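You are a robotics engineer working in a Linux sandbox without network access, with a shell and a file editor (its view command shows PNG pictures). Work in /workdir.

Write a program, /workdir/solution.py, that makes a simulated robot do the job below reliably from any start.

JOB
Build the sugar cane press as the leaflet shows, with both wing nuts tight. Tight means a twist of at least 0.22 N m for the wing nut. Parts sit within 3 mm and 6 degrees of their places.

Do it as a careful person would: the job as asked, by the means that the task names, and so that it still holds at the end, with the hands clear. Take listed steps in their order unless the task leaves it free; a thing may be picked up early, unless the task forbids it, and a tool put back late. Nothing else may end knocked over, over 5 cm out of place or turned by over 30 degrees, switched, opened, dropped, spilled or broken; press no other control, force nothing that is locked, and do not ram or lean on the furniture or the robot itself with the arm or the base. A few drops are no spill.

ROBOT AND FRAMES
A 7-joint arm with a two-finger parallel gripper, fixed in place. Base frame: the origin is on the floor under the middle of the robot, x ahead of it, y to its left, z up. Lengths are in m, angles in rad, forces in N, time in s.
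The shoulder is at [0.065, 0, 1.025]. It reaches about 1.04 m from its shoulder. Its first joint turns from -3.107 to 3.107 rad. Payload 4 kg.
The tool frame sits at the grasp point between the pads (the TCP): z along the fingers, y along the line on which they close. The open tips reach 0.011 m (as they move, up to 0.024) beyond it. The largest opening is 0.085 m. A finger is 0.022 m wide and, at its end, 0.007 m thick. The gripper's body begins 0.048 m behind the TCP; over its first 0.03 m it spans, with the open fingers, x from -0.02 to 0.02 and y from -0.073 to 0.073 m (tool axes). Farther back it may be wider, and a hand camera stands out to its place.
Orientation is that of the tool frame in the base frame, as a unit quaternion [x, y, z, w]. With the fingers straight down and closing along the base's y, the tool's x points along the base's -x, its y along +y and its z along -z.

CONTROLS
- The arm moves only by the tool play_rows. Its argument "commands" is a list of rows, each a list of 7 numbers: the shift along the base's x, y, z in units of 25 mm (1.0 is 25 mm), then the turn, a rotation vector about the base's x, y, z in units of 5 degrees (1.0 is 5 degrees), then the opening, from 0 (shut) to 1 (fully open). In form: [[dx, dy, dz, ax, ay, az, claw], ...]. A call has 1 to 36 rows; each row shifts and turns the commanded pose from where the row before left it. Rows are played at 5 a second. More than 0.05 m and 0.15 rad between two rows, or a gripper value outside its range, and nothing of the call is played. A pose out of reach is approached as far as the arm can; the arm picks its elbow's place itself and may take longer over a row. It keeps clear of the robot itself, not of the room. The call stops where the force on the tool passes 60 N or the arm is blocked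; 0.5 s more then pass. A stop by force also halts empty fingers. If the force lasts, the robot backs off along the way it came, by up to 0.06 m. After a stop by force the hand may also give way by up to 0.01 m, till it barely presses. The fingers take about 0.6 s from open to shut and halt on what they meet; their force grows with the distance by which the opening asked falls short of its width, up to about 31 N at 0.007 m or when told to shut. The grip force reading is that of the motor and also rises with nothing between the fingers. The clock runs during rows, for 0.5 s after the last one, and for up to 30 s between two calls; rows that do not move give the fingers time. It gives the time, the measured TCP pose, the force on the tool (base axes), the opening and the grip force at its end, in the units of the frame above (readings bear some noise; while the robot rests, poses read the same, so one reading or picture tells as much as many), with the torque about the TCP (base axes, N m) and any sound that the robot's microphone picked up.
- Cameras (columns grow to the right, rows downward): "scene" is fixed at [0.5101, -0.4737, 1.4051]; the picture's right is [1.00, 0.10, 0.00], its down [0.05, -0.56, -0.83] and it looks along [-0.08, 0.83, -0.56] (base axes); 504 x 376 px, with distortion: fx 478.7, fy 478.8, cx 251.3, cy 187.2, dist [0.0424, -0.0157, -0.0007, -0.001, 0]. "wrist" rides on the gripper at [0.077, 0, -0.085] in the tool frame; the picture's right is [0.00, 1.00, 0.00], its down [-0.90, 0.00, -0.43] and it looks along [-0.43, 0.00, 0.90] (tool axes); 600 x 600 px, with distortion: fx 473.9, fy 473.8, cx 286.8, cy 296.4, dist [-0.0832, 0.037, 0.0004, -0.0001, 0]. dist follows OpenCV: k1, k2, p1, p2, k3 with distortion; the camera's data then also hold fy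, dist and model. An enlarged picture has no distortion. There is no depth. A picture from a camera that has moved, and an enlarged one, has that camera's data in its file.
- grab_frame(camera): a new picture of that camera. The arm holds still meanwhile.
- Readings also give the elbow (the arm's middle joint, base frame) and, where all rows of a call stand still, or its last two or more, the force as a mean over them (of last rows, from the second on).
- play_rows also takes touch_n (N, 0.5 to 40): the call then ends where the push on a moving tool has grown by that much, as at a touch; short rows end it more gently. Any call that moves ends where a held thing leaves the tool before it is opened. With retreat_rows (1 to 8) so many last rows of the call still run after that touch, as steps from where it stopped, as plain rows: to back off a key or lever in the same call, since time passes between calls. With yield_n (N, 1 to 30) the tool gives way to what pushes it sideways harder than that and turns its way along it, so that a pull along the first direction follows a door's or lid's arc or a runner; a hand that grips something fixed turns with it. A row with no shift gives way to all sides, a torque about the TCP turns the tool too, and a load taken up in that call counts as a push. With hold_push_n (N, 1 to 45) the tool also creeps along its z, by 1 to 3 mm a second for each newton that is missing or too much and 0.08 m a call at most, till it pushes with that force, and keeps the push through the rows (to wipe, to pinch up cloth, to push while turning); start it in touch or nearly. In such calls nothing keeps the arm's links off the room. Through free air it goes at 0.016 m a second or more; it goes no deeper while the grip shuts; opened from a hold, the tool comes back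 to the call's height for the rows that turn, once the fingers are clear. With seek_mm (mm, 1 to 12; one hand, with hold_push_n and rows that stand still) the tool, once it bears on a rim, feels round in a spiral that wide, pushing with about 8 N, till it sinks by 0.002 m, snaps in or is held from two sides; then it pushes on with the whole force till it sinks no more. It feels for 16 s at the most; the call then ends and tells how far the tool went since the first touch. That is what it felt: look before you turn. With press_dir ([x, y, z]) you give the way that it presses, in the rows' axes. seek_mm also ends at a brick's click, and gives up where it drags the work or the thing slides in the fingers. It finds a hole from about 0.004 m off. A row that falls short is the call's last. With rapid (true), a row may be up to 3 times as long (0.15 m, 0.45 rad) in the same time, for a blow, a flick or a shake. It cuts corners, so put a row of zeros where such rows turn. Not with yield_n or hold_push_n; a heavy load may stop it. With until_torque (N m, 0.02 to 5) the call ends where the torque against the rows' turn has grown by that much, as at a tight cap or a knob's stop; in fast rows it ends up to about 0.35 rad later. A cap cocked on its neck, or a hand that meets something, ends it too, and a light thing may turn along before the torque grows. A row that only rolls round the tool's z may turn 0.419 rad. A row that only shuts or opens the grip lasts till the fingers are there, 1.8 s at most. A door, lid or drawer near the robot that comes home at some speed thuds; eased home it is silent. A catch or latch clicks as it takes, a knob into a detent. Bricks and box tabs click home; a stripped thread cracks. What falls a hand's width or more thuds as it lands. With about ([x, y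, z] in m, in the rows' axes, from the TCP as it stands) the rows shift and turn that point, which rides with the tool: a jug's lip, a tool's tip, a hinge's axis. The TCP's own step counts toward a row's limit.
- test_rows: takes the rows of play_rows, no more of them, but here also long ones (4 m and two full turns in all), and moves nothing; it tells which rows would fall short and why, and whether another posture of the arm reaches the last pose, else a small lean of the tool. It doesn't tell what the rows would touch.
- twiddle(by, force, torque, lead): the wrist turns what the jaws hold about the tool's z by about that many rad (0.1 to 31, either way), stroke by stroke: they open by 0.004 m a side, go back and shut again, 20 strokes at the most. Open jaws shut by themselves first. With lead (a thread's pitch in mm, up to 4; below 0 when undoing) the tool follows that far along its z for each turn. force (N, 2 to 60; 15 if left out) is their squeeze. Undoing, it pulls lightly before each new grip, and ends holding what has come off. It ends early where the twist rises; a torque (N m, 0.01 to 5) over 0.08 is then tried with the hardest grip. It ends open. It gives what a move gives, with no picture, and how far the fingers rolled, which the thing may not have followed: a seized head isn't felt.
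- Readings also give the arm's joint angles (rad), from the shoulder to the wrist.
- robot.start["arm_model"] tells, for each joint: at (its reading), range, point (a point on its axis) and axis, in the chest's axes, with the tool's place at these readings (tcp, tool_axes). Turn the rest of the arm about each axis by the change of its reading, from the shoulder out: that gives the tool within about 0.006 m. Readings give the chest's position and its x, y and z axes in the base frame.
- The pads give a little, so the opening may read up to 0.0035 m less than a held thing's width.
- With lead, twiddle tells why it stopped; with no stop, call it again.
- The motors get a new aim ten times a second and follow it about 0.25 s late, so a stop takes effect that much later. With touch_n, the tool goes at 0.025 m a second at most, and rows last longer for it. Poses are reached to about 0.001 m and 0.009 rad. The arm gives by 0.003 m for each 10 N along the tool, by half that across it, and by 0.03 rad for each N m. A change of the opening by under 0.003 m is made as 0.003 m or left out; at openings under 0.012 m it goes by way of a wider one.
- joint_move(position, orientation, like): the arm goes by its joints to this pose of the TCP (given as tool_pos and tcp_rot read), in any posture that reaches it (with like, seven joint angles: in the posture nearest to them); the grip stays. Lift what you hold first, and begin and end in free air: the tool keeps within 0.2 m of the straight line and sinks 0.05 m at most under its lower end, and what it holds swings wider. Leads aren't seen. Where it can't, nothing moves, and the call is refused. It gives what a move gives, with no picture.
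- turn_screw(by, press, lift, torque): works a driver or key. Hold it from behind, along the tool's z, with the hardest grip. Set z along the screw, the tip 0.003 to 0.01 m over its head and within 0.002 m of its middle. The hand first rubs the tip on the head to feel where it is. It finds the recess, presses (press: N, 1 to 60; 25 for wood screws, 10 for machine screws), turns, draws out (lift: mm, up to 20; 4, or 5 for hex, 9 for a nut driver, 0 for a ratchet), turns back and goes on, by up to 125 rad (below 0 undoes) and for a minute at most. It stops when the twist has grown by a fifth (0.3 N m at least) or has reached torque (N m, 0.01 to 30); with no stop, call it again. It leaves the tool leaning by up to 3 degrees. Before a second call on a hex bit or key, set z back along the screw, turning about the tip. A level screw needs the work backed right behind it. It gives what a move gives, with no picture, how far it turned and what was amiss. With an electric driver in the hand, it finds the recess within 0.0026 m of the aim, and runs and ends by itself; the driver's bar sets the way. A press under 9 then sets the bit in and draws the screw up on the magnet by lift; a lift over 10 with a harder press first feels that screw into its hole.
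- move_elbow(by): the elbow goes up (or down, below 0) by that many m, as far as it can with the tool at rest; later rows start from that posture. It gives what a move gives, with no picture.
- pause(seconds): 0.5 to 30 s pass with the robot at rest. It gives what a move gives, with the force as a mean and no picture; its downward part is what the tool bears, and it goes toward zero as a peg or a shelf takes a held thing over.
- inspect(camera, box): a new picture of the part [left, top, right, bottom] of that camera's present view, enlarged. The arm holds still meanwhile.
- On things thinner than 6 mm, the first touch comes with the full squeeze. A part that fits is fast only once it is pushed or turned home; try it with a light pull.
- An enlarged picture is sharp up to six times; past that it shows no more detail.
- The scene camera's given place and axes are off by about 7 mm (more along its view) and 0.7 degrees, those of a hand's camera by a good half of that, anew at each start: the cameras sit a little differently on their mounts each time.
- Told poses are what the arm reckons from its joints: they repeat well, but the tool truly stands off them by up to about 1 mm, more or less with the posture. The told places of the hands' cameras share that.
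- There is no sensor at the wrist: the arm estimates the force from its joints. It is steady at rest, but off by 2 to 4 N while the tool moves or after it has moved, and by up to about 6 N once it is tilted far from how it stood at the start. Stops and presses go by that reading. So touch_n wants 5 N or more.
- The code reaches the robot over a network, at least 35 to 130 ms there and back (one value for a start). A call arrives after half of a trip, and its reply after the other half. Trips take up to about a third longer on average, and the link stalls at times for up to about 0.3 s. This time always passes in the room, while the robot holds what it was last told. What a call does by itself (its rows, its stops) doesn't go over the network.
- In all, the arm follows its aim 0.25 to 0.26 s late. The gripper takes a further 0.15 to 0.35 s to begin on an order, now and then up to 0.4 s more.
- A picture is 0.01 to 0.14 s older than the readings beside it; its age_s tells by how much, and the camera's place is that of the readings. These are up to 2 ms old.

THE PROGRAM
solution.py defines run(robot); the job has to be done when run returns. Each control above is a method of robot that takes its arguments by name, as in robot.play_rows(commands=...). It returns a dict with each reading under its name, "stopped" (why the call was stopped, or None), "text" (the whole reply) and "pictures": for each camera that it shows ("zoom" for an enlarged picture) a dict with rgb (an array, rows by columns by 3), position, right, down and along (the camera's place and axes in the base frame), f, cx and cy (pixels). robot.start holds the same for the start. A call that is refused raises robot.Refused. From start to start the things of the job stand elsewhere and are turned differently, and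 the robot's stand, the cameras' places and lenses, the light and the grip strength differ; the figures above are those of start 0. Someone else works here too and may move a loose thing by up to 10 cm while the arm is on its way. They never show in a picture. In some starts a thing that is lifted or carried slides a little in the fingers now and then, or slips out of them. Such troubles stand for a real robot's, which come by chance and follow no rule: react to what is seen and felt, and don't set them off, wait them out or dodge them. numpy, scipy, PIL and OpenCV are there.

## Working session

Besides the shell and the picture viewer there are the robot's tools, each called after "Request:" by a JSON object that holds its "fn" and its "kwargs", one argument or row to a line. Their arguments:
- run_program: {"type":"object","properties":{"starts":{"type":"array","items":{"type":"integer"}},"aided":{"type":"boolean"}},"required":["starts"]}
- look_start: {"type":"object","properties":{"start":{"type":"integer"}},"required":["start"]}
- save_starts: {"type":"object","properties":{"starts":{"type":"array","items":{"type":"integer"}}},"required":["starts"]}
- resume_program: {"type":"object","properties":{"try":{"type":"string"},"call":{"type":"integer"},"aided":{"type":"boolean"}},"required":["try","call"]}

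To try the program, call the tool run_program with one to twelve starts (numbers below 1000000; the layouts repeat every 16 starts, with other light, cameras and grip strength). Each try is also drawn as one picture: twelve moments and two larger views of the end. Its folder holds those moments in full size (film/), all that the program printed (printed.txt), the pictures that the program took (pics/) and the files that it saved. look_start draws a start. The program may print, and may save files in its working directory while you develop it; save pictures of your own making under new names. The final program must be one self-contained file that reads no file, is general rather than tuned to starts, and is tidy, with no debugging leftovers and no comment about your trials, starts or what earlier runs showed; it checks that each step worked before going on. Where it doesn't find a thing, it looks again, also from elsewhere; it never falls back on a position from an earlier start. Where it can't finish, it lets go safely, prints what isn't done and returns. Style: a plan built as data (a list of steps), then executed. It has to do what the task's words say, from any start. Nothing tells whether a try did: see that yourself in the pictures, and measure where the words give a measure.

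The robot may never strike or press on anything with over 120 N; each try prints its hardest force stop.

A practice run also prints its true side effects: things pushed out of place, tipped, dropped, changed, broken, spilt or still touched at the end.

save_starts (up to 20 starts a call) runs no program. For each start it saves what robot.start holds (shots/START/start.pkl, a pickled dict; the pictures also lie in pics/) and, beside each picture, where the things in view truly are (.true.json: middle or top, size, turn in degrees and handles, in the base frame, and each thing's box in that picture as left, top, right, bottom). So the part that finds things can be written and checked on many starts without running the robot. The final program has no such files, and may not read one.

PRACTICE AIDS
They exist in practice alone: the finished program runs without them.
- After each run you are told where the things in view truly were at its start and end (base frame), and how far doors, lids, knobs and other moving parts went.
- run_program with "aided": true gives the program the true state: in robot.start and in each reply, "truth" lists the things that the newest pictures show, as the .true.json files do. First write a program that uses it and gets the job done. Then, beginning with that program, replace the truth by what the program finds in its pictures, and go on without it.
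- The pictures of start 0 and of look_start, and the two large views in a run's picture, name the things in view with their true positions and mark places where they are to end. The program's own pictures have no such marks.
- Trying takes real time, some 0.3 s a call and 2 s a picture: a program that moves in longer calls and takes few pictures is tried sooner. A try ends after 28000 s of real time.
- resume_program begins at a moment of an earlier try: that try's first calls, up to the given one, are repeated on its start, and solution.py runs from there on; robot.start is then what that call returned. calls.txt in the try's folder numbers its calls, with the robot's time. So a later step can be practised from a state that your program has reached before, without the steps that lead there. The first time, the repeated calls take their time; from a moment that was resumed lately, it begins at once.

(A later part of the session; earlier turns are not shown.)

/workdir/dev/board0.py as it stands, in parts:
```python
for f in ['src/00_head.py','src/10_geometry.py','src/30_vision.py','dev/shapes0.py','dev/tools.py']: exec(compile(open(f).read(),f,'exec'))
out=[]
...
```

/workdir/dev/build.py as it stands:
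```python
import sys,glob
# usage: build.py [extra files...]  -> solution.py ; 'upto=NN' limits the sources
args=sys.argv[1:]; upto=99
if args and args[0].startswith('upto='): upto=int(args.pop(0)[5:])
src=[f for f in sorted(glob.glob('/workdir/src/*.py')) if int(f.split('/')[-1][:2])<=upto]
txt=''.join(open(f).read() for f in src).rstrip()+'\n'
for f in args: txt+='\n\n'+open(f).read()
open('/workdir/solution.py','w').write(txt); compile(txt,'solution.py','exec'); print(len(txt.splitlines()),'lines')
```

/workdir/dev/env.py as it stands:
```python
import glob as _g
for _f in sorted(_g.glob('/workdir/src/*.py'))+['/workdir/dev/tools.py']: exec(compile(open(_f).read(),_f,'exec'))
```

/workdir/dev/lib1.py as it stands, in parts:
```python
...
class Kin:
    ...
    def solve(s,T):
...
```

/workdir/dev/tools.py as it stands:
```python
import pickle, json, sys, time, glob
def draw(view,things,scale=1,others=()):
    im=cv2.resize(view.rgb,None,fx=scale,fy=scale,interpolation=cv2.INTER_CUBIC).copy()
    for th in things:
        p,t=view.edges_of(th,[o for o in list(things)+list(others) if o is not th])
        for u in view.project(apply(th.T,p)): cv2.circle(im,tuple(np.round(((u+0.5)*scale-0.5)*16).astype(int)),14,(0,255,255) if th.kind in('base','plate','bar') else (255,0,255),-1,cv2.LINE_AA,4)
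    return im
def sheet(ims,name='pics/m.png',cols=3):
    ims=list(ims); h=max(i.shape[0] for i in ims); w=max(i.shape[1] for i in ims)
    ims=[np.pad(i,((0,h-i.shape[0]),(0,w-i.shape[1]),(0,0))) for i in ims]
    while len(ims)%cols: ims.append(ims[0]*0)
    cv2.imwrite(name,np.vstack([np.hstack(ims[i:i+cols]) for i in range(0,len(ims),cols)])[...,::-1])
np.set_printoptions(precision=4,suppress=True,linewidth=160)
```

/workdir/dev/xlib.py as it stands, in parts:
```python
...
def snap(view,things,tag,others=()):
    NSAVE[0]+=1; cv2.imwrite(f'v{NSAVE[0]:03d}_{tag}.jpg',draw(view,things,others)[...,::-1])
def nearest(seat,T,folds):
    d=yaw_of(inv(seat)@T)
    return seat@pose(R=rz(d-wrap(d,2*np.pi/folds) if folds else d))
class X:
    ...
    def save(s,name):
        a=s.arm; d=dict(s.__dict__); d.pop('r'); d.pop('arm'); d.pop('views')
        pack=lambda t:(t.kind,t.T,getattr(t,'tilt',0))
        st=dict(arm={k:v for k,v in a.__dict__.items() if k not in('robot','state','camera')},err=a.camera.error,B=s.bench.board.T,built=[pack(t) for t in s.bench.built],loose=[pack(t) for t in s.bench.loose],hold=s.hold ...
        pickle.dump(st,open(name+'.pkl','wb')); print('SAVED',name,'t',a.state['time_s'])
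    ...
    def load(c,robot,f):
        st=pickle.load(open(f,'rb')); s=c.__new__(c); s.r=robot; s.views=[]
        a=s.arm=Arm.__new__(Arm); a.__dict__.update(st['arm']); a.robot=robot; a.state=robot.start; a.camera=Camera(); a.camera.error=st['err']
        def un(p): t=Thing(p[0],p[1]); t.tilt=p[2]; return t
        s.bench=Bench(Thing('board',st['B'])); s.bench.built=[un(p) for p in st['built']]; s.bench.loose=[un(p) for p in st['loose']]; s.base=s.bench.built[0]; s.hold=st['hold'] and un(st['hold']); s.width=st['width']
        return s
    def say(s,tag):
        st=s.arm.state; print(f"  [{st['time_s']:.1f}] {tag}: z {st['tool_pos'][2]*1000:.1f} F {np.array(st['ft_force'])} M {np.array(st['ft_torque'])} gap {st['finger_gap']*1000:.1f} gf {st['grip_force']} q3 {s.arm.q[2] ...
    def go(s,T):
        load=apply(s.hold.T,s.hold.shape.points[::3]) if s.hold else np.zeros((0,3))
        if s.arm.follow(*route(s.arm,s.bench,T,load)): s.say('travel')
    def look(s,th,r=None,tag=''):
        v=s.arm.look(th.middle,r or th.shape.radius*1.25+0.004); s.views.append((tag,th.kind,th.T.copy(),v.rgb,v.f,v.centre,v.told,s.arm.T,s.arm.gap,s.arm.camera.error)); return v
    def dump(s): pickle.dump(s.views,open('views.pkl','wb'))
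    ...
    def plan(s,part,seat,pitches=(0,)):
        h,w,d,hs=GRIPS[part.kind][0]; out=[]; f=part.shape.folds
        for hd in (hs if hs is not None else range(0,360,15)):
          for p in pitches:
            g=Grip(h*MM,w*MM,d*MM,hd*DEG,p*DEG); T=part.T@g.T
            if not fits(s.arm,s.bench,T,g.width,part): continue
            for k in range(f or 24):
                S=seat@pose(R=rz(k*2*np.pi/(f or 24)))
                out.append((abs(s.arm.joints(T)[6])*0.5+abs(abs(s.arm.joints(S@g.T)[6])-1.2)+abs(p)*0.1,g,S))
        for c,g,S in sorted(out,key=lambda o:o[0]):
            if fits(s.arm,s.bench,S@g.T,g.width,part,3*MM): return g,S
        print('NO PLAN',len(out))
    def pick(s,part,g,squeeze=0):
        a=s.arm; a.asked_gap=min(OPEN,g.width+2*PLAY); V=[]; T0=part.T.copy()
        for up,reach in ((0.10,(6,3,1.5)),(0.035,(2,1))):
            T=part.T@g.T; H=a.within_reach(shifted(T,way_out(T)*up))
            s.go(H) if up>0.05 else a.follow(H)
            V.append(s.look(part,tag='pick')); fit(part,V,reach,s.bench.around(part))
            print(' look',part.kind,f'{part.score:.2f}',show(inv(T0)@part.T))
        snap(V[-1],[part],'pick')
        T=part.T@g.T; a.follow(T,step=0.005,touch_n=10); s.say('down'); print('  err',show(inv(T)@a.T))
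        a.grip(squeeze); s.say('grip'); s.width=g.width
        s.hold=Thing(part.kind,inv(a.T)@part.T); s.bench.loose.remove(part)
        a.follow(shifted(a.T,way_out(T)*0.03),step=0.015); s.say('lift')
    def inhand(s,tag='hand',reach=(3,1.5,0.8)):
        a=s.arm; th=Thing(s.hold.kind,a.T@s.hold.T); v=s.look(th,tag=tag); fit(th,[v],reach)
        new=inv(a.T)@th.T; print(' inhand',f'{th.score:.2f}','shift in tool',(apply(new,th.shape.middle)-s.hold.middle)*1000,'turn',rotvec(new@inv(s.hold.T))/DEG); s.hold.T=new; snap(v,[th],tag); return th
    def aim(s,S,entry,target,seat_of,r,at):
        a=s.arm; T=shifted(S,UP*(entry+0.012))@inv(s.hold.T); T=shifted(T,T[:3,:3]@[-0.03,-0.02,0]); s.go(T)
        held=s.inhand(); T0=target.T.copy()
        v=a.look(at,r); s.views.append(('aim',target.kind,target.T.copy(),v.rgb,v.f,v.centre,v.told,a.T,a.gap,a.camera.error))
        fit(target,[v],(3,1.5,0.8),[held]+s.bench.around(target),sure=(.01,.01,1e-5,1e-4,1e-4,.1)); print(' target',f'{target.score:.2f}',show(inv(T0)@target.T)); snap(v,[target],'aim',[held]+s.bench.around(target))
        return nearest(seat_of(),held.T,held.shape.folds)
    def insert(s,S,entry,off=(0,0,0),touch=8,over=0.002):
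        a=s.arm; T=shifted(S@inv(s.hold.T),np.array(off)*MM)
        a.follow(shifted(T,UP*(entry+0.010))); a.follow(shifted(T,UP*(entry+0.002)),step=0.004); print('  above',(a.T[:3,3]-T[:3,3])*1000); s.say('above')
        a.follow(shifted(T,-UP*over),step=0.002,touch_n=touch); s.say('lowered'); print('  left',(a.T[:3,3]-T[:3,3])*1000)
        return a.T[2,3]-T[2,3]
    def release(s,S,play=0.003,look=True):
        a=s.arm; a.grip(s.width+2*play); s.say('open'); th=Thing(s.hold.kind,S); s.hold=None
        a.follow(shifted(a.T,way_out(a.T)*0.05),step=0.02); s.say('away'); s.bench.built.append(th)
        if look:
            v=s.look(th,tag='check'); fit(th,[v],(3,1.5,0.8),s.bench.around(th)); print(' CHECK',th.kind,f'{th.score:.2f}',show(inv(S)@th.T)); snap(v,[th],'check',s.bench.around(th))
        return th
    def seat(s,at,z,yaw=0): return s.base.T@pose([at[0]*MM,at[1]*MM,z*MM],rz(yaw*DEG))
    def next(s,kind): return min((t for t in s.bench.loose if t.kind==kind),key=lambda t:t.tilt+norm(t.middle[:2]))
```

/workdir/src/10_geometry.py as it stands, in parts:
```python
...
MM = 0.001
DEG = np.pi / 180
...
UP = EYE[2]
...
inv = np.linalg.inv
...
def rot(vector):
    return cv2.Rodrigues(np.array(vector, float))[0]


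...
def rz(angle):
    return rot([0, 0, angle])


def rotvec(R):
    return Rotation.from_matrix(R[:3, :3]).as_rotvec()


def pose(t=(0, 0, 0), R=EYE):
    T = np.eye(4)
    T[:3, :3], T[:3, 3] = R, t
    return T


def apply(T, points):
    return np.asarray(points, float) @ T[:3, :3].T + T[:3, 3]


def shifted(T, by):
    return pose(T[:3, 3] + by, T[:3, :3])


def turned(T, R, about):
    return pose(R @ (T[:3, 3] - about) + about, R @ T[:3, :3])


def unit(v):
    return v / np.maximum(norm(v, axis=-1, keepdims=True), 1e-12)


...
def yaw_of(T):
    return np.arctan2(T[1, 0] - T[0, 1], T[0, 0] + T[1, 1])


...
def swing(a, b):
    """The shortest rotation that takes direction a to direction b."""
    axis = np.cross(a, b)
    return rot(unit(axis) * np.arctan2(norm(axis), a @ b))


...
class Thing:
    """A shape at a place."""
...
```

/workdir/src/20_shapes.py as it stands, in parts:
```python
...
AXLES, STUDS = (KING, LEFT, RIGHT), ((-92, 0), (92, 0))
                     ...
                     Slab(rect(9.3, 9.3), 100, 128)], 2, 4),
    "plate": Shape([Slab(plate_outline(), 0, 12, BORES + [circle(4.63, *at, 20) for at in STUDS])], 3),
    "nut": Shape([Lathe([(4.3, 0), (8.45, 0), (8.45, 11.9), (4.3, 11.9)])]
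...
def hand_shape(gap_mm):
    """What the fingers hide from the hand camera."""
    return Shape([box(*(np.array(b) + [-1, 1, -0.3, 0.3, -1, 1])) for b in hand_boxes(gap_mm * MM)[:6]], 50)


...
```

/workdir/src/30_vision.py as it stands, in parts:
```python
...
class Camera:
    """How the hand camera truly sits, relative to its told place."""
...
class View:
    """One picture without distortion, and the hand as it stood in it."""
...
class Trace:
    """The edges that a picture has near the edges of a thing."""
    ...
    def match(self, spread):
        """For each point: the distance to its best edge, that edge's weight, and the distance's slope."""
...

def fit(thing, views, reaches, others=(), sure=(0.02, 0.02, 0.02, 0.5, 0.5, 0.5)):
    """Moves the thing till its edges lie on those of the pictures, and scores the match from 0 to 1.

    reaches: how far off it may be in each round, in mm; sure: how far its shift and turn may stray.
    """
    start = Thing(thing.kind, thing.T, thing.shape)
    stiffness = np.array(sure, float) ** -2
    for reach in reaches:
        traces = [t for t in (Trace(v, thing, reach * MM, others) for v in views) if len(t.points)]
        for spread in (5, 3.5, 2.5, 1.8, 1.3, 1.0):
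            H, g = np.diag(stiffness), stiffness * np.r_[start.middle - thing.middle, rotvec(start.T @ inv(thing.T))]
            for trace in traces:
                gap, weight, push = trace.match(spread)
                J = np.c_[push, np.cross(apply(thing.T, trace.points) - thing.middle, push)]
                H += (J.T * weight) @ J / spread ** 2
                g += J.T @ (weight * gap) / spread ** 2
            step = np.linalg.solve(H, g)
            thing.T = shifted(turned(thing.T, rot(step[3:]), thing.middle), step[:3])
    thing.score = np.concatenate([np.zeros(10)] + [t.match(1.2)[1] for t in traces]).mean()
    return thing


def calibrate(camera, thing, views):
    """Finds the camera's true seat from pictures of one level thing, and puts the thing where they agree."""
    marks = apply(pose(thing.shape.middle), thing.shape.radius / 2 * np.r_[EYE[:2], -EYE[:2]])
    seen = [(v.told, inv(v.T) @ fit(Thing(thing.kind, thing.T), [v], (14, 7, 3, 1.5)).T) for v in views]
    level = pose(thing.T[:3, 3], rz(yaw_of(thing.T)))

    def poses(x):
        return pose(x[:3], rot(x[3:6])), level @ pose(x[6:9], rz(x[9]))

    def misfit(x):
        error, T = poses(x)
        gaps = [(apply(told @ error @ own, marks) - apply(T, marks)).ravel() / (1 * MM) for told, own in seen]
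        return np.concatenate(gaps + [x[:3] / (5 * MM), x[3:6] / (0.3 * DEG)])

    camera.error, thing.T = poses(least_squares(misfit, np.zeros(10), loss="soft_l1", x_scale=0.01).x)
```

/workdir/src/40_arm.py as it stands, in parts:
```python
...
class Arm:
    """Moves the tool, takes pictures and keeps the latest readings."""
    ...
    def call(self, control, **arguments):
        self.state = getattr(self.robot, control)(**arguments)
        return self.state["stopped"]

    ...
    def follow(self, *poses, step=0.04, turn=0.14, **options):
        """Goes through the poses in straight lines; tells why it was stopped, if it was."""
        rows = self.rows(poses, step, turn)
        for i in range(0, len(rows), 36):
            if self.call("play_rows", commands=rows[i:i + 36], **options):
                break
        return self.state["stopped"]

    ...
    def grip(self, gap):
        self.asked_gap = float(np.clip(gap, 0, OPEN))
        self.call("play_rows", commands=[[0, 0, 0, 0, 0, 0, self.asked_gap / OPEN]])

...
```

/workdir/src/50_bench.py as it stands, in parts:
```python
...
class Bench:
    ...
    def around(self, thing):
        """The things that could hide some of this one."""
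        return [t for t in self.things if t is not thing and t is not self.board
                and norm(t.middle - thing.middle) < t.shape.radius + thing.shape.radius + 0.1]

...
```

View /workdir/pics/m.png

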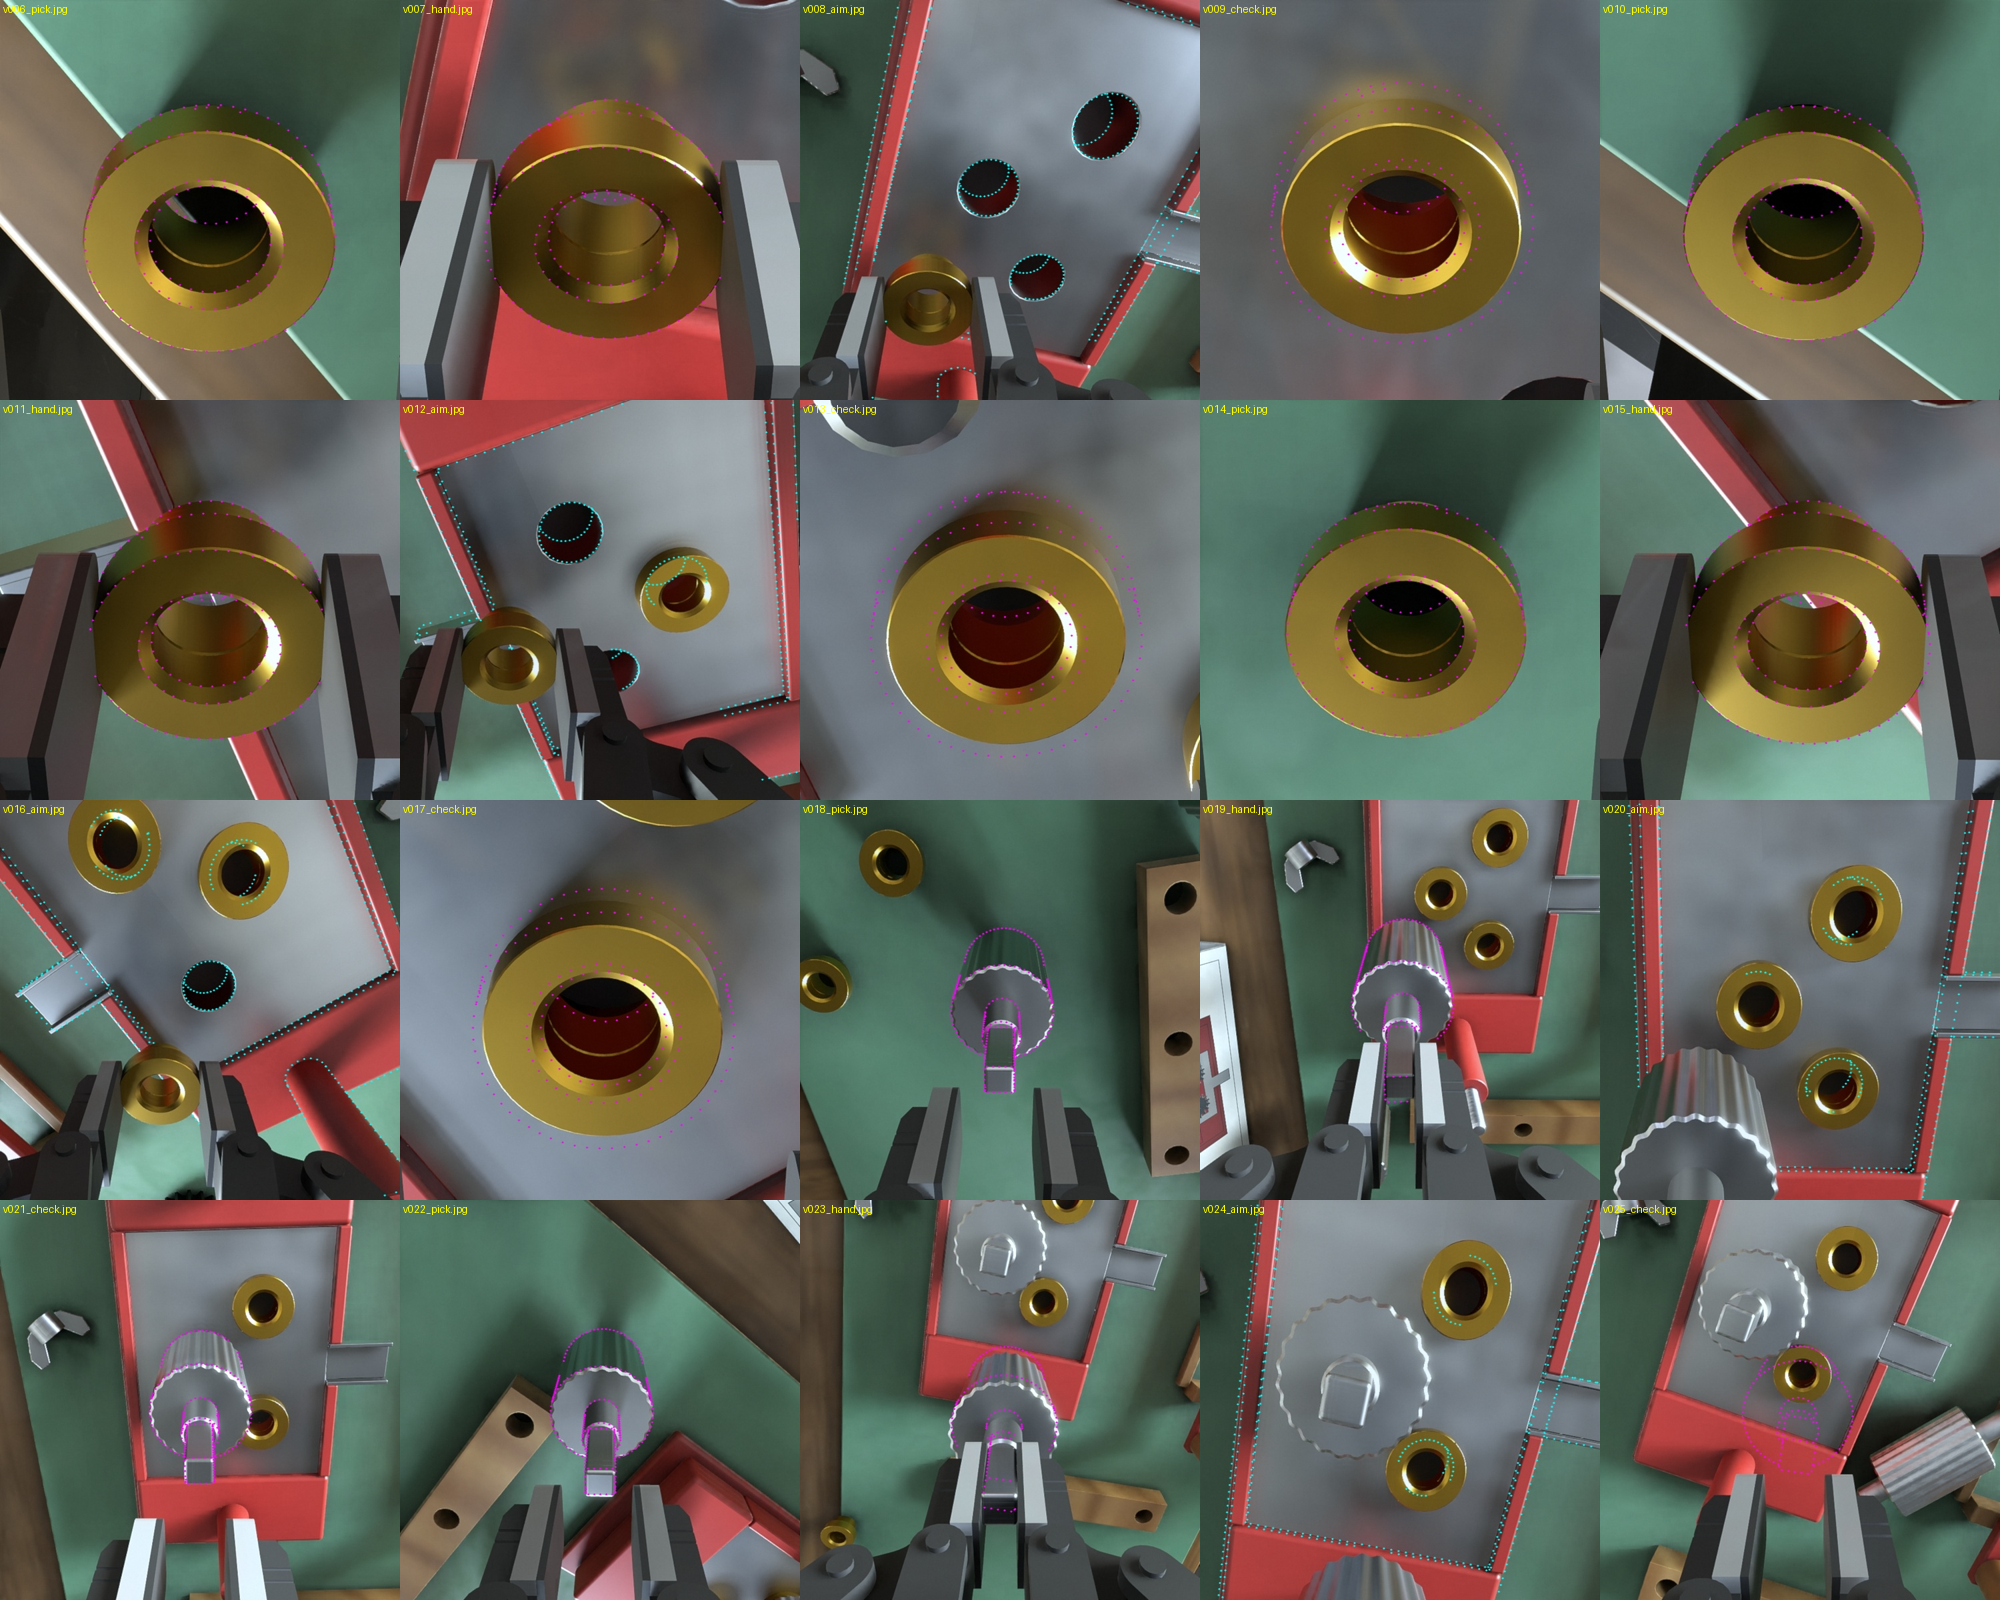

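```bash
cd /workdir && python3 - <<'E'
s=open('src/30_vision.py').read()
a=s.index("def fit("); b=s.index("def calibrate(")
s=s[:a]+'''FREE = (0.02, 0.02, 0.02, 0.5, 0.5, 0.5)
LEVEL = (0.02, 0.02, 0.02, 1e-5, 1e-5, 0.5)
RESTING = (0.02, 0.02, 1e-6, 1e-5, 1e-5, 0.5)


def fit(thing, views, reaches, others=(), sure=FREE):
    """Moves the thing till its edges lie on those of the pictures, and scores the match from 0 to 1.

    reaches: how far off it may be in each round, in mm; sure: how far its shift and turn may stray.
    """
    start = Thing(thing.kind, thing.T, thing.shape)
    stiffness = np.array(sure, float) ** -2
    for reach in reaches:
        traces = [t for t in (Trace(v, thing, reach * MM, others) for v in views) if len(t.points)]
        for spread in (5, 3.5, 2.5, 1.8, 1.3, 1.0):
            H, g = np.diag(stiffness), stiffness * np.r_[start.middle - thing.middle, rotvec(start.T @ inv(thing.T))]
            for trace in traces:
                gap, weight, push = trace.match(spread)
                J = np.c_[push, np.cross(apply(thing.T, trace.points) - thing.middle, push)]
                H += (J.T * weight) @ J / spread ** 2
                g += J.T @ (weight * gap) / spread ** 2
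            H += 1e-3 * np.trace(H[:3, :3] - np.diag(stiffness[:3])) * np.diag(np.repeat([1, thing.shape.radius ** 2], 3))
            if thing.shape.folds == 0:
                H[3:, 3:] += 1e12 * np.outer(thing.T[:3, 2], thing.T[:3, 2])
            step = np.linalg.solve(H, g)
            thing.T = shifted(turned(thing.T, rot(step[3:]), thing.middle), step[:3])
    thing.score = np.concatenate([np.zeros(10)] + [t.match(1.2)[1] for t in traces]).mean()
    return thing


'''+s[b:]
open('src/30_vision.py','w').write(s)
E
cat >> dev/tools.py <<'E'
def load_views(f):
    out=[]
    for tag,kind,T,rgb,fl,c,told,tool,gap,err in pickle.load(open(f,'rb')):
        cam=Camera(); cam.error=err
        v=View(dict(rgb=rgb,f=fl,cx=c[0],cy=c[1],position=told[:3,3],right=told[:3,0],down=told[:3,1],along=told[:3,2]),cam,Thing('hand',tool,hand_shape(round(gap/MM))))
        v.tag,v.kind,v.guess,v.tool=tag,kind,T,tool; out.append(v)
    return out
def show(T): return f"{np.round(T[:3,3]*1000,2)} yaw {yaw_of(T)/DEG:.1f} lean {np.round(rotvec(swing(UP,T[:3,2]))[:2]/DEG,2)}"
def edge_report(thing,views,reach=0.8):
    # mean outward offset (mm) for each circle of a lathe
    out={}
    for v in views:
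        T=v.fitted; th=Thing(thing.kind,T,thing.shape); tr=Trace(v,th,reach*MM,())
        if not len(tr.points): continue
        gap,w,push=tr.match(2.5); p=tr.points; rad=unit(p*[1,1,0])@T[:3,:3].T
        for i in range(len(p)):
            key=(round(np.hypot(*p[i,:2])*1000,1),round(p[i,2]*1000,1))
            out.setdefault(key,[]).append((push[i]@rad[i]*MM,push[i]@T[:3,2]*MM,gap[i],w[i]))
    for k,a in sorted(out.items()):
        a=np.array(a)
        if len(a)<15*len(views)/3: continue
        J=a[:,:2]; w=a[:,3]; H=(J.T*w)@J; x=np.linalg.solve(H+1e-3*np.trace(H)*np.eye(2),J.T@(w*a[:,2]))
        print(k,len(a),f'w {w.mean():.2f} dr {x[0]:+.2f} dz {x[1]:+.2f}')
E
python3 - <<'E'
exec(open('/workdir/dev/env.py').read())
V=load_views('/workdir/runs/011_start6/views.pkl')
for kind in ('bush','roller'):
  use=[]
  for i,v in enumerate(V):
    if v.kind==kind and i<27:
        t0=time.time(); th=fit(Thing(kind,v.guess),[v],(3,1.5,0.8)); d=inv(v.tool)
        print(i,v.tag,f'{th.score:.2f}',(apply(d,th.middle)-apply(d@v.guess,th.shape.middle))*1000,'lean in tool',np.round(rotvec(swing(d[:3,2],(d@th.T)[:3,2]))[:2]/DEG,2),f'z {th.T[2,3]*1000:.2f}',f'{time.time()-t0:.2f}s')
        if v.tag!='hand' and th.score>0.4: v.fitted=fit(Thing(kind,pose(th.T[:3,3],rz(yaw_of(th.T)))),[v],(1.5,0.8),sure=LEVEL).T; use.append(v)
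  edge_report(Thing(kind,pose()),use)
E
```

```text
5 pick 0.75 [ 0.0641  0.5963 -0.6339] lean in tool [ 0.03 -1.17] z 752.84 0.04s
6 pick 0.69 [ 2.9173  0.6452 -7.6598] lean in tool [ 0.3 -0.7] z 753.03 0.03s
7 hand 0.60 [-0.3595  0.6015 -0.557 ] lean in tool [-0.71  1.79] z 798.38 0.03s
9 check 0.63 [ 0.1301 -0.1756 -0.9214] lean in tool [-0.3   1.29] z 775.43 0.03s
10 pick 0.76 [-0.1183  0.1288 -0.5654] lean in tool [-0.04 -1.15] z 752.77 0.03s
11 pick 0.71 [ 0.1686 -0.0902 -0.4675] lean in tool [ 0.37 -0.99] z 752.40 0.03s
12 hand 0.61 [ 0.2569  0.5062 -0.496 ] lean in tool [1.28 0.61] z 799.26 0.03s
14 check 0.65 [-0.4387  0.1101 -0.8905] lean in tool [-0.24 -0.2 ] z 775.42 0.03s
15 pick 0.75 [-0.1256  0.1631 -0.6171] lean in tool [ 0.01 -1.06] z 752.82 0.03s
16 pick 0.71 [ 0.5035 -0.3039 -0.8587] lean in tool [ 0.15 -1.04] z 752.66 0.03s
17 hand 0.63 [ 0.9475 -0.1371 -2.1508] lean in tool [-0.19  0.45] z 799.96 0.03s
19 check 0.69 [ 0.575  -0.3818 -0.7805] lean in tool [ 0.43 -1.06] z 775.29 0.03s
(np.float64(7.3), np.float64(0.0)) 96 w 0.37 dr +0.02 dz +0.81
(np.float64(7.3), np.float64(18.1)) 279 w 0.93 dr +0.02 dz +0.07
(np.float64(8.8), np.float64(19.6)) 324 w 0.80 dr +0.04 dz +0.07
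(np.float64(10.4), np.float64(1.2)) 50 w 0.59 dr +0.55 dz +0.98
(np.float64(15.0), np.float64(11.6)) 280 w 0.74 dr -0.02 dz +0.19
(np.float64(15.0), np.float64(19.6)) 567 w 0.86 dr +0.02 dz -0.15
20 pick 0.47 [-0.4301  0.1895  0.835 ] lean in tool [ 0.06 -0.2 ] z 751.17 0.03s
21 pick 0.52 [ 0.3379  0.0532 -1.1054] lean in tool [ 0.05 -0.26] z 752.48 0.03s
22 hand 0.53 [1.3649 1.0012 2.7334] lean in tool [0.3  1.06] z 802.74 0.04s
24 check 0.49 [ 0.4766 -0.4493 -1.1707] lean in tool [ 0.17 -0.25] z 777.28 0.03s
25 pick 0.49 [-0.6364  0.4734  1.4364] lean in tool [-0.14 -0.41] z 750.56 0.03s
26 pick 0.53 [ 0.2402  0.0009 -1.126 ] lean in tool [ 0.07 -0.39] z 751.83 0.03s
(np.float64(5.0), np.float64(128.0)) 40 w 0.84 dr +0.01 dz +0.04
(np.float64(6.0), np.float64(100.0)) 25 w 0.39 dr +0.08 dz +0.70
(np.float64(6.0), np.float64(128.0)) 40 w 0.72 dr -0.02 dz +0.15
(np.float64(6.9), np.float64(78.0)) 63 w 0.48 dr +0.06 dz +0.64
(np.float64(6.9), np.float64(100.0)) 80 w 0.63 dr +0.15 dz -1.10
(np.float64(20.7), np.float64(18.0)) 155 w 0.53 dr +0.03 dz +1.91
(np.float64(20.7), np.float64(78.0)) 295 w 0.68 dr -0.02 dz -0.23
```

```bash
cd /workdir && python3 - <<'E'
s=open('dev/xlib.py').read()
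a=s.index("    def aim("); b=s.index("    def insert(")
s=s[:a]+'''    def rebase(s,tag='base'):
        a=s.arm; held=[Thing(s.hold.kind,a.T@s.hold.T)] if s.hold else []
        v=s.look(s.base,0.1,tag); T0=s.base.T.copy(); fit(s.base,[v],(3,1.5,0.8),held+s.bench.around(s.base),LEVEL); print(' base',f'{s.base.score:.2f}',show(inv(T0)@s.base.T)); snap(v,[s.base],tag,held+s.bench.around(s.base))
        for t in s.bench.built[1:]: t.T=s.base.T@inv(T0)@t.T
    def aim(s,S,entry,seat_of,target=None,side=0):
        a=s.arm; T=shifted(S,UP*(entry+0.055))@inv(s.hold.T); T=shifted(T,T[:3,1]*side); s.go(T)
        held=s.inhand(); s.rebase()
        if target:
            T0=target.T.copy(); at=apply(target.T,[0,0,0.112]); v=a.look(at,0.025); s.views.append(('aim',target.kind,target.T.copy(),v.rgb,v.f,v.centre,v.told,a.T,a.gap,a.camera.error))
            fit(target,[v],(2,1,0.5),[held]+s.bench.around(target),RESTING); print(' target',f'{target.score:.2f}',show(inv(T0)@target.T)); snap(v,[target],'aim',[held]+s.bench.around(target))
        return nearest(seat_of(),held.T,held.shape.folds)
'''+s[b:]
s=s.replace("s.say('lift')","s.say('lift'); s.inhand('lifted')")
s=s.replace('''stop={st['stopped']}"''','''stop={(st['stopped'] or '')[:60]}"''')
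open('dev/xlib.py','w').write(s)
E
cat > dev/x1.py <<'E'
def run(robot):
    x=X(robot); x.calibrate(); x.save('cal')
    try:
        for kind,z,entry,offs in (('bush',17,0.0116,((0,0,0),(1.5,0,0),(0,2,0))),('roller',18.6,0.018,((0,0,0),(1.5,0,0),(0,2.5,0)))):
            for at,yaw,off in zip(AXLES,(0,11.25,11.25),offs):
                p=x.next(kind); print('==',kind,at,off); g,S=x.plan(p,x.seat(at,z,yaw)); x.pick(p,g)
                S=x.aim(S,entry,lambda:x.seat(at,z,yaw))
                left=x.insert(S,entry,off,touch=15,over=0.003)
                if left>0.005: x.insert(S,entry)
                x.release(S)
        x.save('rollers')
        p=x.next('plate'); print('== plate'); g,S=x.plan(p,x.seat((0,0),99)) ; x.pick(p,g)
        S=x.aim(S,0.0476,lambda:x.seat((0,0),99)); x.insert(S,0.0476,touch=15,over=0.003); x.release(S); x.save('plate')
    finally: x.dump()
E
sed -i 's/for k in range(f or 24):/for k in range(1 if part.kind=="plate" else f or 24):/' dev/xlib.py
sed -i 's/"plate": Shape(\[Slab(plate_outline(), 0, 12, BORES + \[circle(4.63, \*at, 20) for at in STUDS\])\], 3)/&/' src/20_shapes.py
python3 dev/build.py dev/xlib.py dev/x1.py
```

```text
831 lines
```

Request:
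{"fn": "run_program", "kwargs": {
  "starts": [6],
  "aided": true
}}

```text
start 6: the program ran to its end; ended at 179 s after 130 calls; force stops 0; side effects: none; picture: runs/012_start6/film.png
truly, at the start (base frame, m): red press base middle [0.486, -0.034, 0.817], turned -89.0 degrees; brass bush middle [0.285, 0.183, 0.762], turned -143.0 degrees; brass bush middle [0.294, 0.237, 0.762], turned 82.0 degrees; fluted roller middle [0.485, 0.255, 0.816], turned 171.0 degrees; iron gear middle [0.377, -0.225, 0.758], turned -142.0 degrees; brass bush middle [0.398, 0.346, 0.762], turned 57.0 degrees; brass bush middle [0.488, 0.353, 0.762], turned -4.0 degrees; fluted roller middle [0.567, 0.389, 0.816], turned -23.0 degrees; iron gear middle [0.277, -0.257, 0.756], turned -135.0 degrees; brass bush middle [0.542, 0.3, 0.762], turned 156.0 degrees; brass bush middle [0.613, 0.246, 0.762], turned -46.0 degrees; fluted roller middle [0.562, 0.151, 0.816], turned 128.0 degrees; iron gear middle [0.43, -0.406, 0.758], turned -104.0 degrees; red top plate middle [0.568, -0.303, 0.766], turned -89.0 degrees; turning bar middle [0.336, -0.036, 0.787], turned -89.0 degrees; wing nut middle [0.597, -0.045, 0.76], turned -144.0 degrees
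truly, at the end (base frame, m): red press base middle [0.486, -0.034, 0.817], turned -89.0 degrees; fluted roller middle [0.512, -0.033, 0.84], turned 90.0 degrees; iron gear middle [0.377, -0.225, 0.758], turned -142.0 degrees; brass bush middle [0.488, 0.353, 0.762], turned -4.0 degrees; fluted roller middle [0.481, -0.064, 0.84], turned -168.0 degrees; iron gear middle [0.276, -0.257, 0.755], turned -135.0 degrees; brass bush middle [0.542, 0.3, 0.762], turned 156.0 degrees; brass bush middle [0.613, 0.246, 0.762], turned -46.0 degrees; fluted roller middle [0.481, -0.003, 0.84], turned 12.0 degrees; iron gear middle [0.43, -0.406, 0.758], turned -104.0 degrees; red top plate middle [0.495, -0.035, 0.862], turned -89.0 degrees; turning bar middle [0.336, -0.036, 0.787], turned -89.0 degrees; wing nut middle [0.595, -0.046, 0.76], turned -144.0 degrees; wing nut middle [0.37, -0.46, 0.76], turned -119.0 degrees; green work board middle [0.451, -0.034, 0.756], turned -89.0 degrees; bar rest middle [0.34, -0.036, 0.762], turned -89.0 degrees
)
 look roller 0.53 [ 1.03 -0.33 -0.81] yaw 1.6 lean [-0.06  0.08]
 look roller 0.49 [ 0.9  -0.21  0.44] yaw 2.0 lean [-0.17  0.01]
  [137.7] down: z 886.0 F [ 3.6  2.  -0.3] M [-0.13  0.53  0.12] gap 18.8 gf 0.1 q3 -0.33 q7 0.41 stop= 
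  err [0.33 0.08 0.74] yaw 0.1 lean [ 0.02 -0.08]
  [138.8] grip: z 886.2 F [ 3.8  0.3 -1.6] M [ 0.13  0.37 -0.09] gap 9.6 gf 33.9 q3 -0.33 q7 0.41 stop= 
  [139.8] lift: z 916.6 F [ 3.2  0.8 -5.2] M [-0.01  0.5  -0.04] gap 9.6 gf 33.3 q3 -0.33 q7 0.42 stop= 
 inhand 0.54 shift in tool [0.37 0.53 0.04] turn [-0.57 -0.1  -0.47]
 inhand 0.54 shift in tool [-0.98 -0.31 -1.25] turn [0.53 0.01 0.58]
 base 0.57 [0.05 0.1  0.4 ] yaw -0.1 lean [ 0. -0.]
  above [-0.07 -0.3  19.65]
  [148.9] above: z 927.3 F [ 3.5  1.5 -2.5] M [-0.15  0.46 -0.01] gap 9.2 gf 34.3 q3 0.20 q7 -1.11 stop= 
  [151.8] lowered: z 910.1 F [ 0.8 -1.2  8.1] M [-0.04  0.48  0.07] gap 9.2 gf 34.1 q3 0.19 q7 -1.10 stop= 
  left [ 0.53 -0.9   2.45]
  [153.9] open: z 910.4 F [2.  0.8 1.1] M [-0.03  0.34  0.11] gap 14.8 gf 0.0 q3 0.19 q7 -1.09 stop= 
  [155.0] away: z 954.6 F [ 2.1  2.1 -0.8] M [-0.22  0.23  0.06] gap 14.8 gf 0.0 q3 0.20 q7 -1.11 stop= 
 CHECK roller 0.49 [-0.5  -0.32  1.93] yaw 0.8 lean [0.08 0.05]
SAVED rollers t 155.0
== plate
 look plate 0.72 [ 0.4  -0.17  1.08] yaw -0.7 lean [ 0.46 -0.28]
 look plate 0.70 [ 0.24 -0.31  0.68] yaw -0.7 lean [ 0.64 -0.08]
  [161.4] down: z 778.7 F [ 3.2 -0.2  0.7] M [0.04 0.4  0.13] gap 78.0 gf 0.1 q3 0.25 q7 -0.84 stop= 
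  err [0.27 1.1  1.27] yaw -0.1 lean [-0.07  0.01]
  [163.1] grip: z 778.9 F [ 2.1 -0.5  0.5] M [0.17 0.35 0.17] gap 68.0 gf 33.6 q3 0.25 q7 -0.84 stop= 
  [164.0] lift: z 808.4 F [ 2.9  1.9 -4.4] M [-0.24  0.36 -0.02] gap 68.0 gf 33.9 q3 0.26 q7 -0.85 stop= 
 inhand 0.54 shift in tool [-0.28  0.95  0.23] turn [-1.15 -0.75 -0.06]
 inhand 0.56 shift in tool [ 0.16 -0.2  -0.57] turn [0.64 0.3  0.14]
 base 0.63 [-0.13 -0.   -0.11] yaw 0.1 lean [-0.  0.]
  above [ 0.36 -0.34 49.63]
  [169.8] above: z 922.9 F [ 3.8  0.5 -3.9] M [0.03 0.65 0.03] gap 68.0 gf 33.5 q3 0.27 q7 -1.36 stop= 
  [175.7] lowered: z 875.2 F [0.8 1.5 5.4] M [0.11 0.45 0.1 ] gap 68.0 gf 33.3 q3 0.22 q7 -1.35 stop= 
  left [ 0.36 -0.44  1.93]
  [177.8] open: z 875.3 F [ 2.4  0.7 -0.9] M [-0.09  0.4   0.11] gap 74.4 gf 0.0 q3 0.22 q7 -1.35 stop= 
  [179.0] away: z 922.4 F [2.  1.  0.1] M [-0.2   0.26  0.  ] gap 74.4 gf 0.1 q3 0.23 q7 -1.37 stop= 
 CHECK plate 0.62 [ 0.65 -1.61  1.73] yaw -0.1 lean [ 0.04 -0.19]
SAVED plate t 179.0
```

```bash
cd /workdir; grep -v -E "^ look|down:|grip:|  err|away:|open:|above:" runs/012_start6/printed.txt | cut -c1-170 | tail -n +7
```

```text
cal [495.14 -34.04 757.62] yaw -89.5 lean [0. 0.] [ 3.17 -1.07  2.89] [-0.17  0.08 -0.16]
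SAVED cal t 16.9
== bush (0, 15.55) (0, 0, 0)
  [27.0] lift: z 820.4 F [ 1.3 -1.1 -0.4] M [ 0.17  0.29 -0.05] gap 30.0 gf 34.0 q3 -0.24 q7 -0.24 stop= 
 inhand 0.66 shift in tool [ 0.54 -0.47 -0.47] turn [ 0.45  0.63 -0.01]
 inhand 0.58 shift in tool [-1.41  0.78  0.86] turn [-0.11  0.69 -0.01]
 base 0.65 [-0.05 -0.31  0.35] yaw 0.1 lean [ 0. -0.]
  above [ 0.05  0.53 13.52]
  [37.0] lowered: z 813.1 F [1.  2.9 6. ] M [0.   0.64 0.01] gap 29.6 gf 34.3 q3 0.18 q7 -1.04 stop= 
  left [ 0.25 -0.07  0.62]
 CHECK bush 0.66 [-1.01 -0.03  0.35] yaw 0.0 lean [1.05 1.16]
== bush (-31.11, -15.55) (1.5, 0, 0)
  [51.0] lift: z 818.0 F [ 1.9  2.1 -1.3] M [-0.14  0.29  0.01] gap 30.0 gf 34.4 q3 -0.29 q7 -0.15 stop= 
 inhand 0.66 shift in tool [ 0.89 -0.17 -1.45] turn [ 0.37  1.72 -0.01]
 inhand 0.66 shift in tool [-0.11  0.42 -0.5 ] turn [-0.64  0.39  0.02]
 base 0.59 [-0.52  0.95  0.74] yaw -0.0 lean [-0. -0.]
  above [ 0.08 -0.69 13.72]
  [59.0] lowered: z 810.2 F [-2.2 -0.9  6.3] M [0.22 0.42 0.15] gap 30.0 gf 33.4 q3 -0.24 q7 0.99 stop= 
  left [-0.52  0.41  0.32]
 CHECK bush 0.66 [ 0.42 -1.04 -0.17] yaw -0.0 lean [-0.72 -0.22]
== bush (31.11, -15.55) (0, 2, 0)
  [70.9] lift: z 818.6 F [ 1.5  2.8 -0.1] M [-0.21  0.15 -0.03] gap 28.8 gf 33.8 q3 -0.24 q7 -0.24 stop= 
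 inhand 0.65 shift in tool [ 0.71  0.06 -1.23] turn [ 0.31  1.36 -0.  ]
 inhand 0.63 shift in tool [-0.79  0.33 -0.12] turn [-0.49  0.9   0.02]
 base 0.58 [ 1.19 -0.72 -0.59] yaw -0.1 lean [ 0. -0.]
  above [ 0.72 -0.31 13.53]
  [81.1] lowered: z 810.6 F [ 2.1 -1.9  7.1] M [-0.04  0.4   0.05] gap 28.8 gf 33.7 q3 0.24 q7 -0.92 stop= 
  left [ 0.02 -0.61  0.23]
 CHECK bush 0.63 [-1.51  0.46 -0.45] yaw -0.1 lean [-0.36 -0.46]
== roller (0, 15.55) (0, 0, 0)
  [92.9] lift: z 915.5 F [ 1.7  1.3 -3.7] M [ 0.01  0.27 -0.06] gap 9.2 gf 34.0 q3 -0.05 q7 -0.70 stop= 
 inhand 0.61 shift in tool [ 0.74 -0.18 -1.72] turn [-0.11 -0.37 -0.7 ]
 inhand 0.58 shift in tool [ 0.14  1.03 -1.77] turn [0.28 0.32 0.66]
 base 0.65 [-0.53  0.02 -1.44] yaw 0.1 lean [-0.  0.]
  above [ 0.31 -0.37 20.41]
  [102.7] lowered: z 909.6 F [ 1.7  0.7 -1.9] M [0.02 0.39 0.1 ] gap 9.2 gf 33.7 q3 0.32 q7 -1.32 stop=stopped in row 12: the force on the tool changed by as much  
  left [ 0.11 -0.37  3.91]
 CHECK roller 0.52 [ 0.94 -0.51  1.43] yaw 0.6 lean [-0.04 -0.29]
== roller (-31.11, -15.55) (1.5, 0, 0)
  [115.2] lift: z 915.4 F [ 1.1  0.6 -5.2] M [0.03 0.16 0.1 ] gap 9.2 gf 33.6 q3 -0.19 q7 0.27 stop= 
 inhand 0.57 shift in tool [ 1.22 -0.29 -2.64] turn [ 0.13 -0.35  1.11]
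 inhand 0.55 shift in tool [-0.79  0.47  1.17] turn [-0.07  0.14  0.18]
 base 0.63 [ 0.11  0.19 -0.59] yaw 0.1 lean [-0.  0.]
  above [-0.42  0.06 19.87]
  [126.0] lowered: z 911.6 F [-0.5  1.5 11.4] M [-0.1   0.61  0.07] gap 9.2 gf 33.6 q3 0.23 q7 -1.25 stop= 
  left [ 0.48 -0.64  4.27]
 CHECK roller 0.51 [ 1.04 -0.74  1.43] yaw 2.5 lean [-0.19 -0.11]
== roller (31.11, -15.55) (0, 2.5, 0)
  [139.8] lift: z 916.6 F [ 3.2  0.8 -5.2] M [-0.01  0.5  -0.04] gap 9.6 gf 33.3 q3 -0.33 q7 0.42 stop= 
 inhand 0.54 shift in tool [0.37 0.53 0.04] turn [-0.57 -0.1  -0.47]
 inhand 0.54 shift in tool [-0.98 -0.31 -1.25] turn [0.53 0.01 0.58]
 base 0.57 [0.05 0.1  0.4 ] yaw -0.1 lean [ 0. -0.]
  above [-0.07 -0.3  19.65]
  [151.8] lowered: z 910.1 F [ 0.8 -1.2  8.1] M [-0.04  0.48  0.07] gap 9.2 gf 34.1 q3 0.19 q7 -1.10 stop= 
  left [ 0.53 -0.9   2.45]
 CHECK roller 0.49 [-0.5  -0.32  1.93] yaw 0.8 lean [0.08 0.05]
SAVED rollers t 155.0
== plate
  [164.0] lift: z 808.4 F [ 2.9  1.9 -4.4] M [-0.24  0.36 -0.02] gap 68.0 gf 33.9 q3 0.26 q7 -0.85 stop= 
 inhand 0.54 shift in tool [-0.28  0.95  0.23] turn [-1.15 -0.75 -0.06]
 inhand 0.56 shift in tool [ 0.16 -0.2  -0.57] turn [0.64 0.3  0.14]
 base 0.63 [-0.13 -0.   -0.11] yaw 0.1 lean [-0.  0.]
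  above [ 0.36 -0.34 49.63]
  [175.7] lowered: z 875.2 F [0.8 1.5 5.4] M [0.11 0.45 0.1 ] gap 68.0 gf 33.3 q3 0.22 q7 -1.35 stop= 
  left [ 0.36 -0.44  1.93]
 CHECK plate 0.62 [ 0.65 -1.61  1.73] yaw -0.1 lean [ 0.04 -0.19]
SAVED plate t 179.0
```

```bash
cd /workdir && python3 - <<'E'
exec(open('/workdir/dev/env.py').read())
V=load_views('/workdir/runs/012_start6/views.pkl')
M0=pose([0.077,0,-0.085],np.array([[0,1,0],[-0.9026,0,-0.4305],[-0.4305,0,0.9026]]).T)
A=[]
for v in V:
    m=inv(v.tool)@v.told; A.append(np.r_[m[:3,3]*1000,rotvec(inv(M0)@m)/DEG])
A=np.array(A); print(A[:24].round(2)); print(A.mean(0),A.std(0))
for i in range(8):
    s=pickle.load(open(f'shots/{i}/start.pkl','rb'))
    class R: start=s
    print(Arm(R).mount[:3,3]*1000)
print('in-hand in camera frame')
for i,v in enumerate(V):
    if v.tag in('lifted','hand'):
        th=fit(Thing(v.kind,v.guess),[v],(3,1.5,0.8)); H=M0@inv(v.told)@th.T; print(v.tag,v.kind,apply(H,th.shape.middle)*1000,H[:2,2]/DEG)
E
```

```text
[[ 76.35   0.77 -85.47  -0.05  -0.03  -0.02]
 [ 76.45   0.14 -85.14  -0.01  -0.14  -0.  ]
 [ 77.23  -0.63 -85.42  -0.03   0.02   0.03]
 [ 77.54  -0.14 -85.13   0.06   0.02   0.11]
 [ 76.91   0.21 -85.64  -0.04   0.1    0.01]
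 [ 76.79  -0.73 -85.5   -0.02   0.07  -0.02]
 [ 76.72  -0.43 -85.68   0.1    0.03   0.03]
 [ 77.76  -0.99 -86.09   0.02   0.05   0.01]
 [ 76.12  -0.2  -85.78   0.03   0.01  -0.1 ]
 [ 76.02  -0.22 -85.98   0.04   0.    -0.11]
 [ 76.22  -0.21 -85.18   0.08   0.05  -0.05]
 [ 76.86  -0.22 -85.61  -0.01  -0.06   0.04]
 [ 77.88  -0.22 -85.98   0.02   0.02   0.06]
 [ 77.49  -0.47 -85.37  -0.04   0.     0.  ]
 [ 77.41  -0.44 -85.88  -0.05   0.17   0.05]
 [ 77.35   0.   -85.68  -0.03   0.17   0.04]
 [ 77.27  -0.09 -85.51   0.01   0.05   0.  ]
 [ 76.93  -0.63 -85.26   0.02   0.07   0.03]
 [ 77.41  -0.12 -85.53  -0.03  -0.01   0.08]
 [ 77.52  -0.77 -85.47  -0.08   0.13  -0.03]
 [ 76.34  -0.1  -85.69   0.06  -0.06  -0.05]
 [ 76.32  -0.   -85.79   0.06  -0.06  -0.03]
 [ 76.09  -0.07 -85.39   0.09   0.03  -0.06]
 [ 76.28  -0.58 -86.06   0.11  -0.03   0.01]]
[ 76.7375  -0.1926 -85.5646   0.018    0.0172   0.0006] [0.5431 0.3491 0.2911 0.0558 0.0647 0.057 ]
[ 76.4703  -0.4815 -85.5482]
[ 76.5      0.6286 -85.7014]
[ 77.3   0.6 -85.7]
[ 76.7     -0.271  -85.4996]
[ 76.5  -0.3 -85.2]
[ 77.2296  -0.4    -85.2546]
[ 77.171    0.529  -85.4471]
[ 77.0712   0.6    -85.546 ]
in-hand in camera frame
lifted bush [ 0.2931  0.3202 27.926 ] [-0.4943  0.3985]
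hand bush [ 0.4933  0.3665 28.4619] [-1.1754  0.1956]
lifted bush [-0.1933  0.3309 25.3047] [-1.8107  0.1574]
hand bush [-0.2029  0.3668 25.3345] [-2.2122 -0.3129]
lifted bush [ 0.0441  0.3266 26.1824] [-1.3539  0.4569]
hand bush [ 0.1507  0.419  26.0829] [-2.1144 -0.2105]
lifted roller [ 0.9522  0.3597 68.7165] [ 0.3697 -0.1082]
hand roller [ 1.5369  0.5826 67.2159] [0.1114 0.0332]
lifted roller [ 1.0534  0.3831 68.2136] [0.6012 0.1412]
hand roller [ 1.0752  0.5032 69.1042] [0.561 0.008]
lifted roller [-0.4011  0.4051 70.0608] [-0.19   -0.7712]
hand roller [ 0.0278  0.5927 69.1579] [-0.1318 -0.2451]
lifted plate [ 0.0342  0.1684 12.9872] [ 0.8184 -1.3262]
hand plate [ 0.2559  0.4622 12.6358] [ 0.4744 -0.7134]
```

```bash
cd /workdir && cat > dev/x2.py <<'E'
def run(robot):
    x=X.load(robot,'/workdir/runs/012_start6/plate.pkl'); a=x.arm
    pl=x.bench.built[-1]; rng=np.random.default_rng(0); cmd=np.zeros(3); out=[]
    a.follow(shifted(a.T,UP*0.01)); a.grip(0.085)
    moves=[(0,0,0)]*2+[(0.3,0,0)]*6+[(0,0.3,0)]*6+[tuple(rng.normal(0,3,3)) for _ in range(10)]
    for m in moves:
        a.call('play_rows',commands=[[m[0]/25,m[1]/25,m[2]/25,0,0,0,1.0]]*1); cmd=cmd+m
        v=a.look(pl.middle,0.055); th=fit(Thing('plate',pl.T),[v],(3,1.5,0.8,0.5),x.bench.around(pl))
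        c=inv(th.T)@v.T   # camera in plate frame
        out.append(dict(cmd=cmd.copy(),tool=a.T,told=v.told,c=c,q=a.q,pl=pl.T,err=a.camera.error,sc=th.score))
    pickle.dump(out,open('noise.pkl','wb'))
E
python3 dev/build.py dev/xlib.py dev/x2.py
```

```text
828 lines
```

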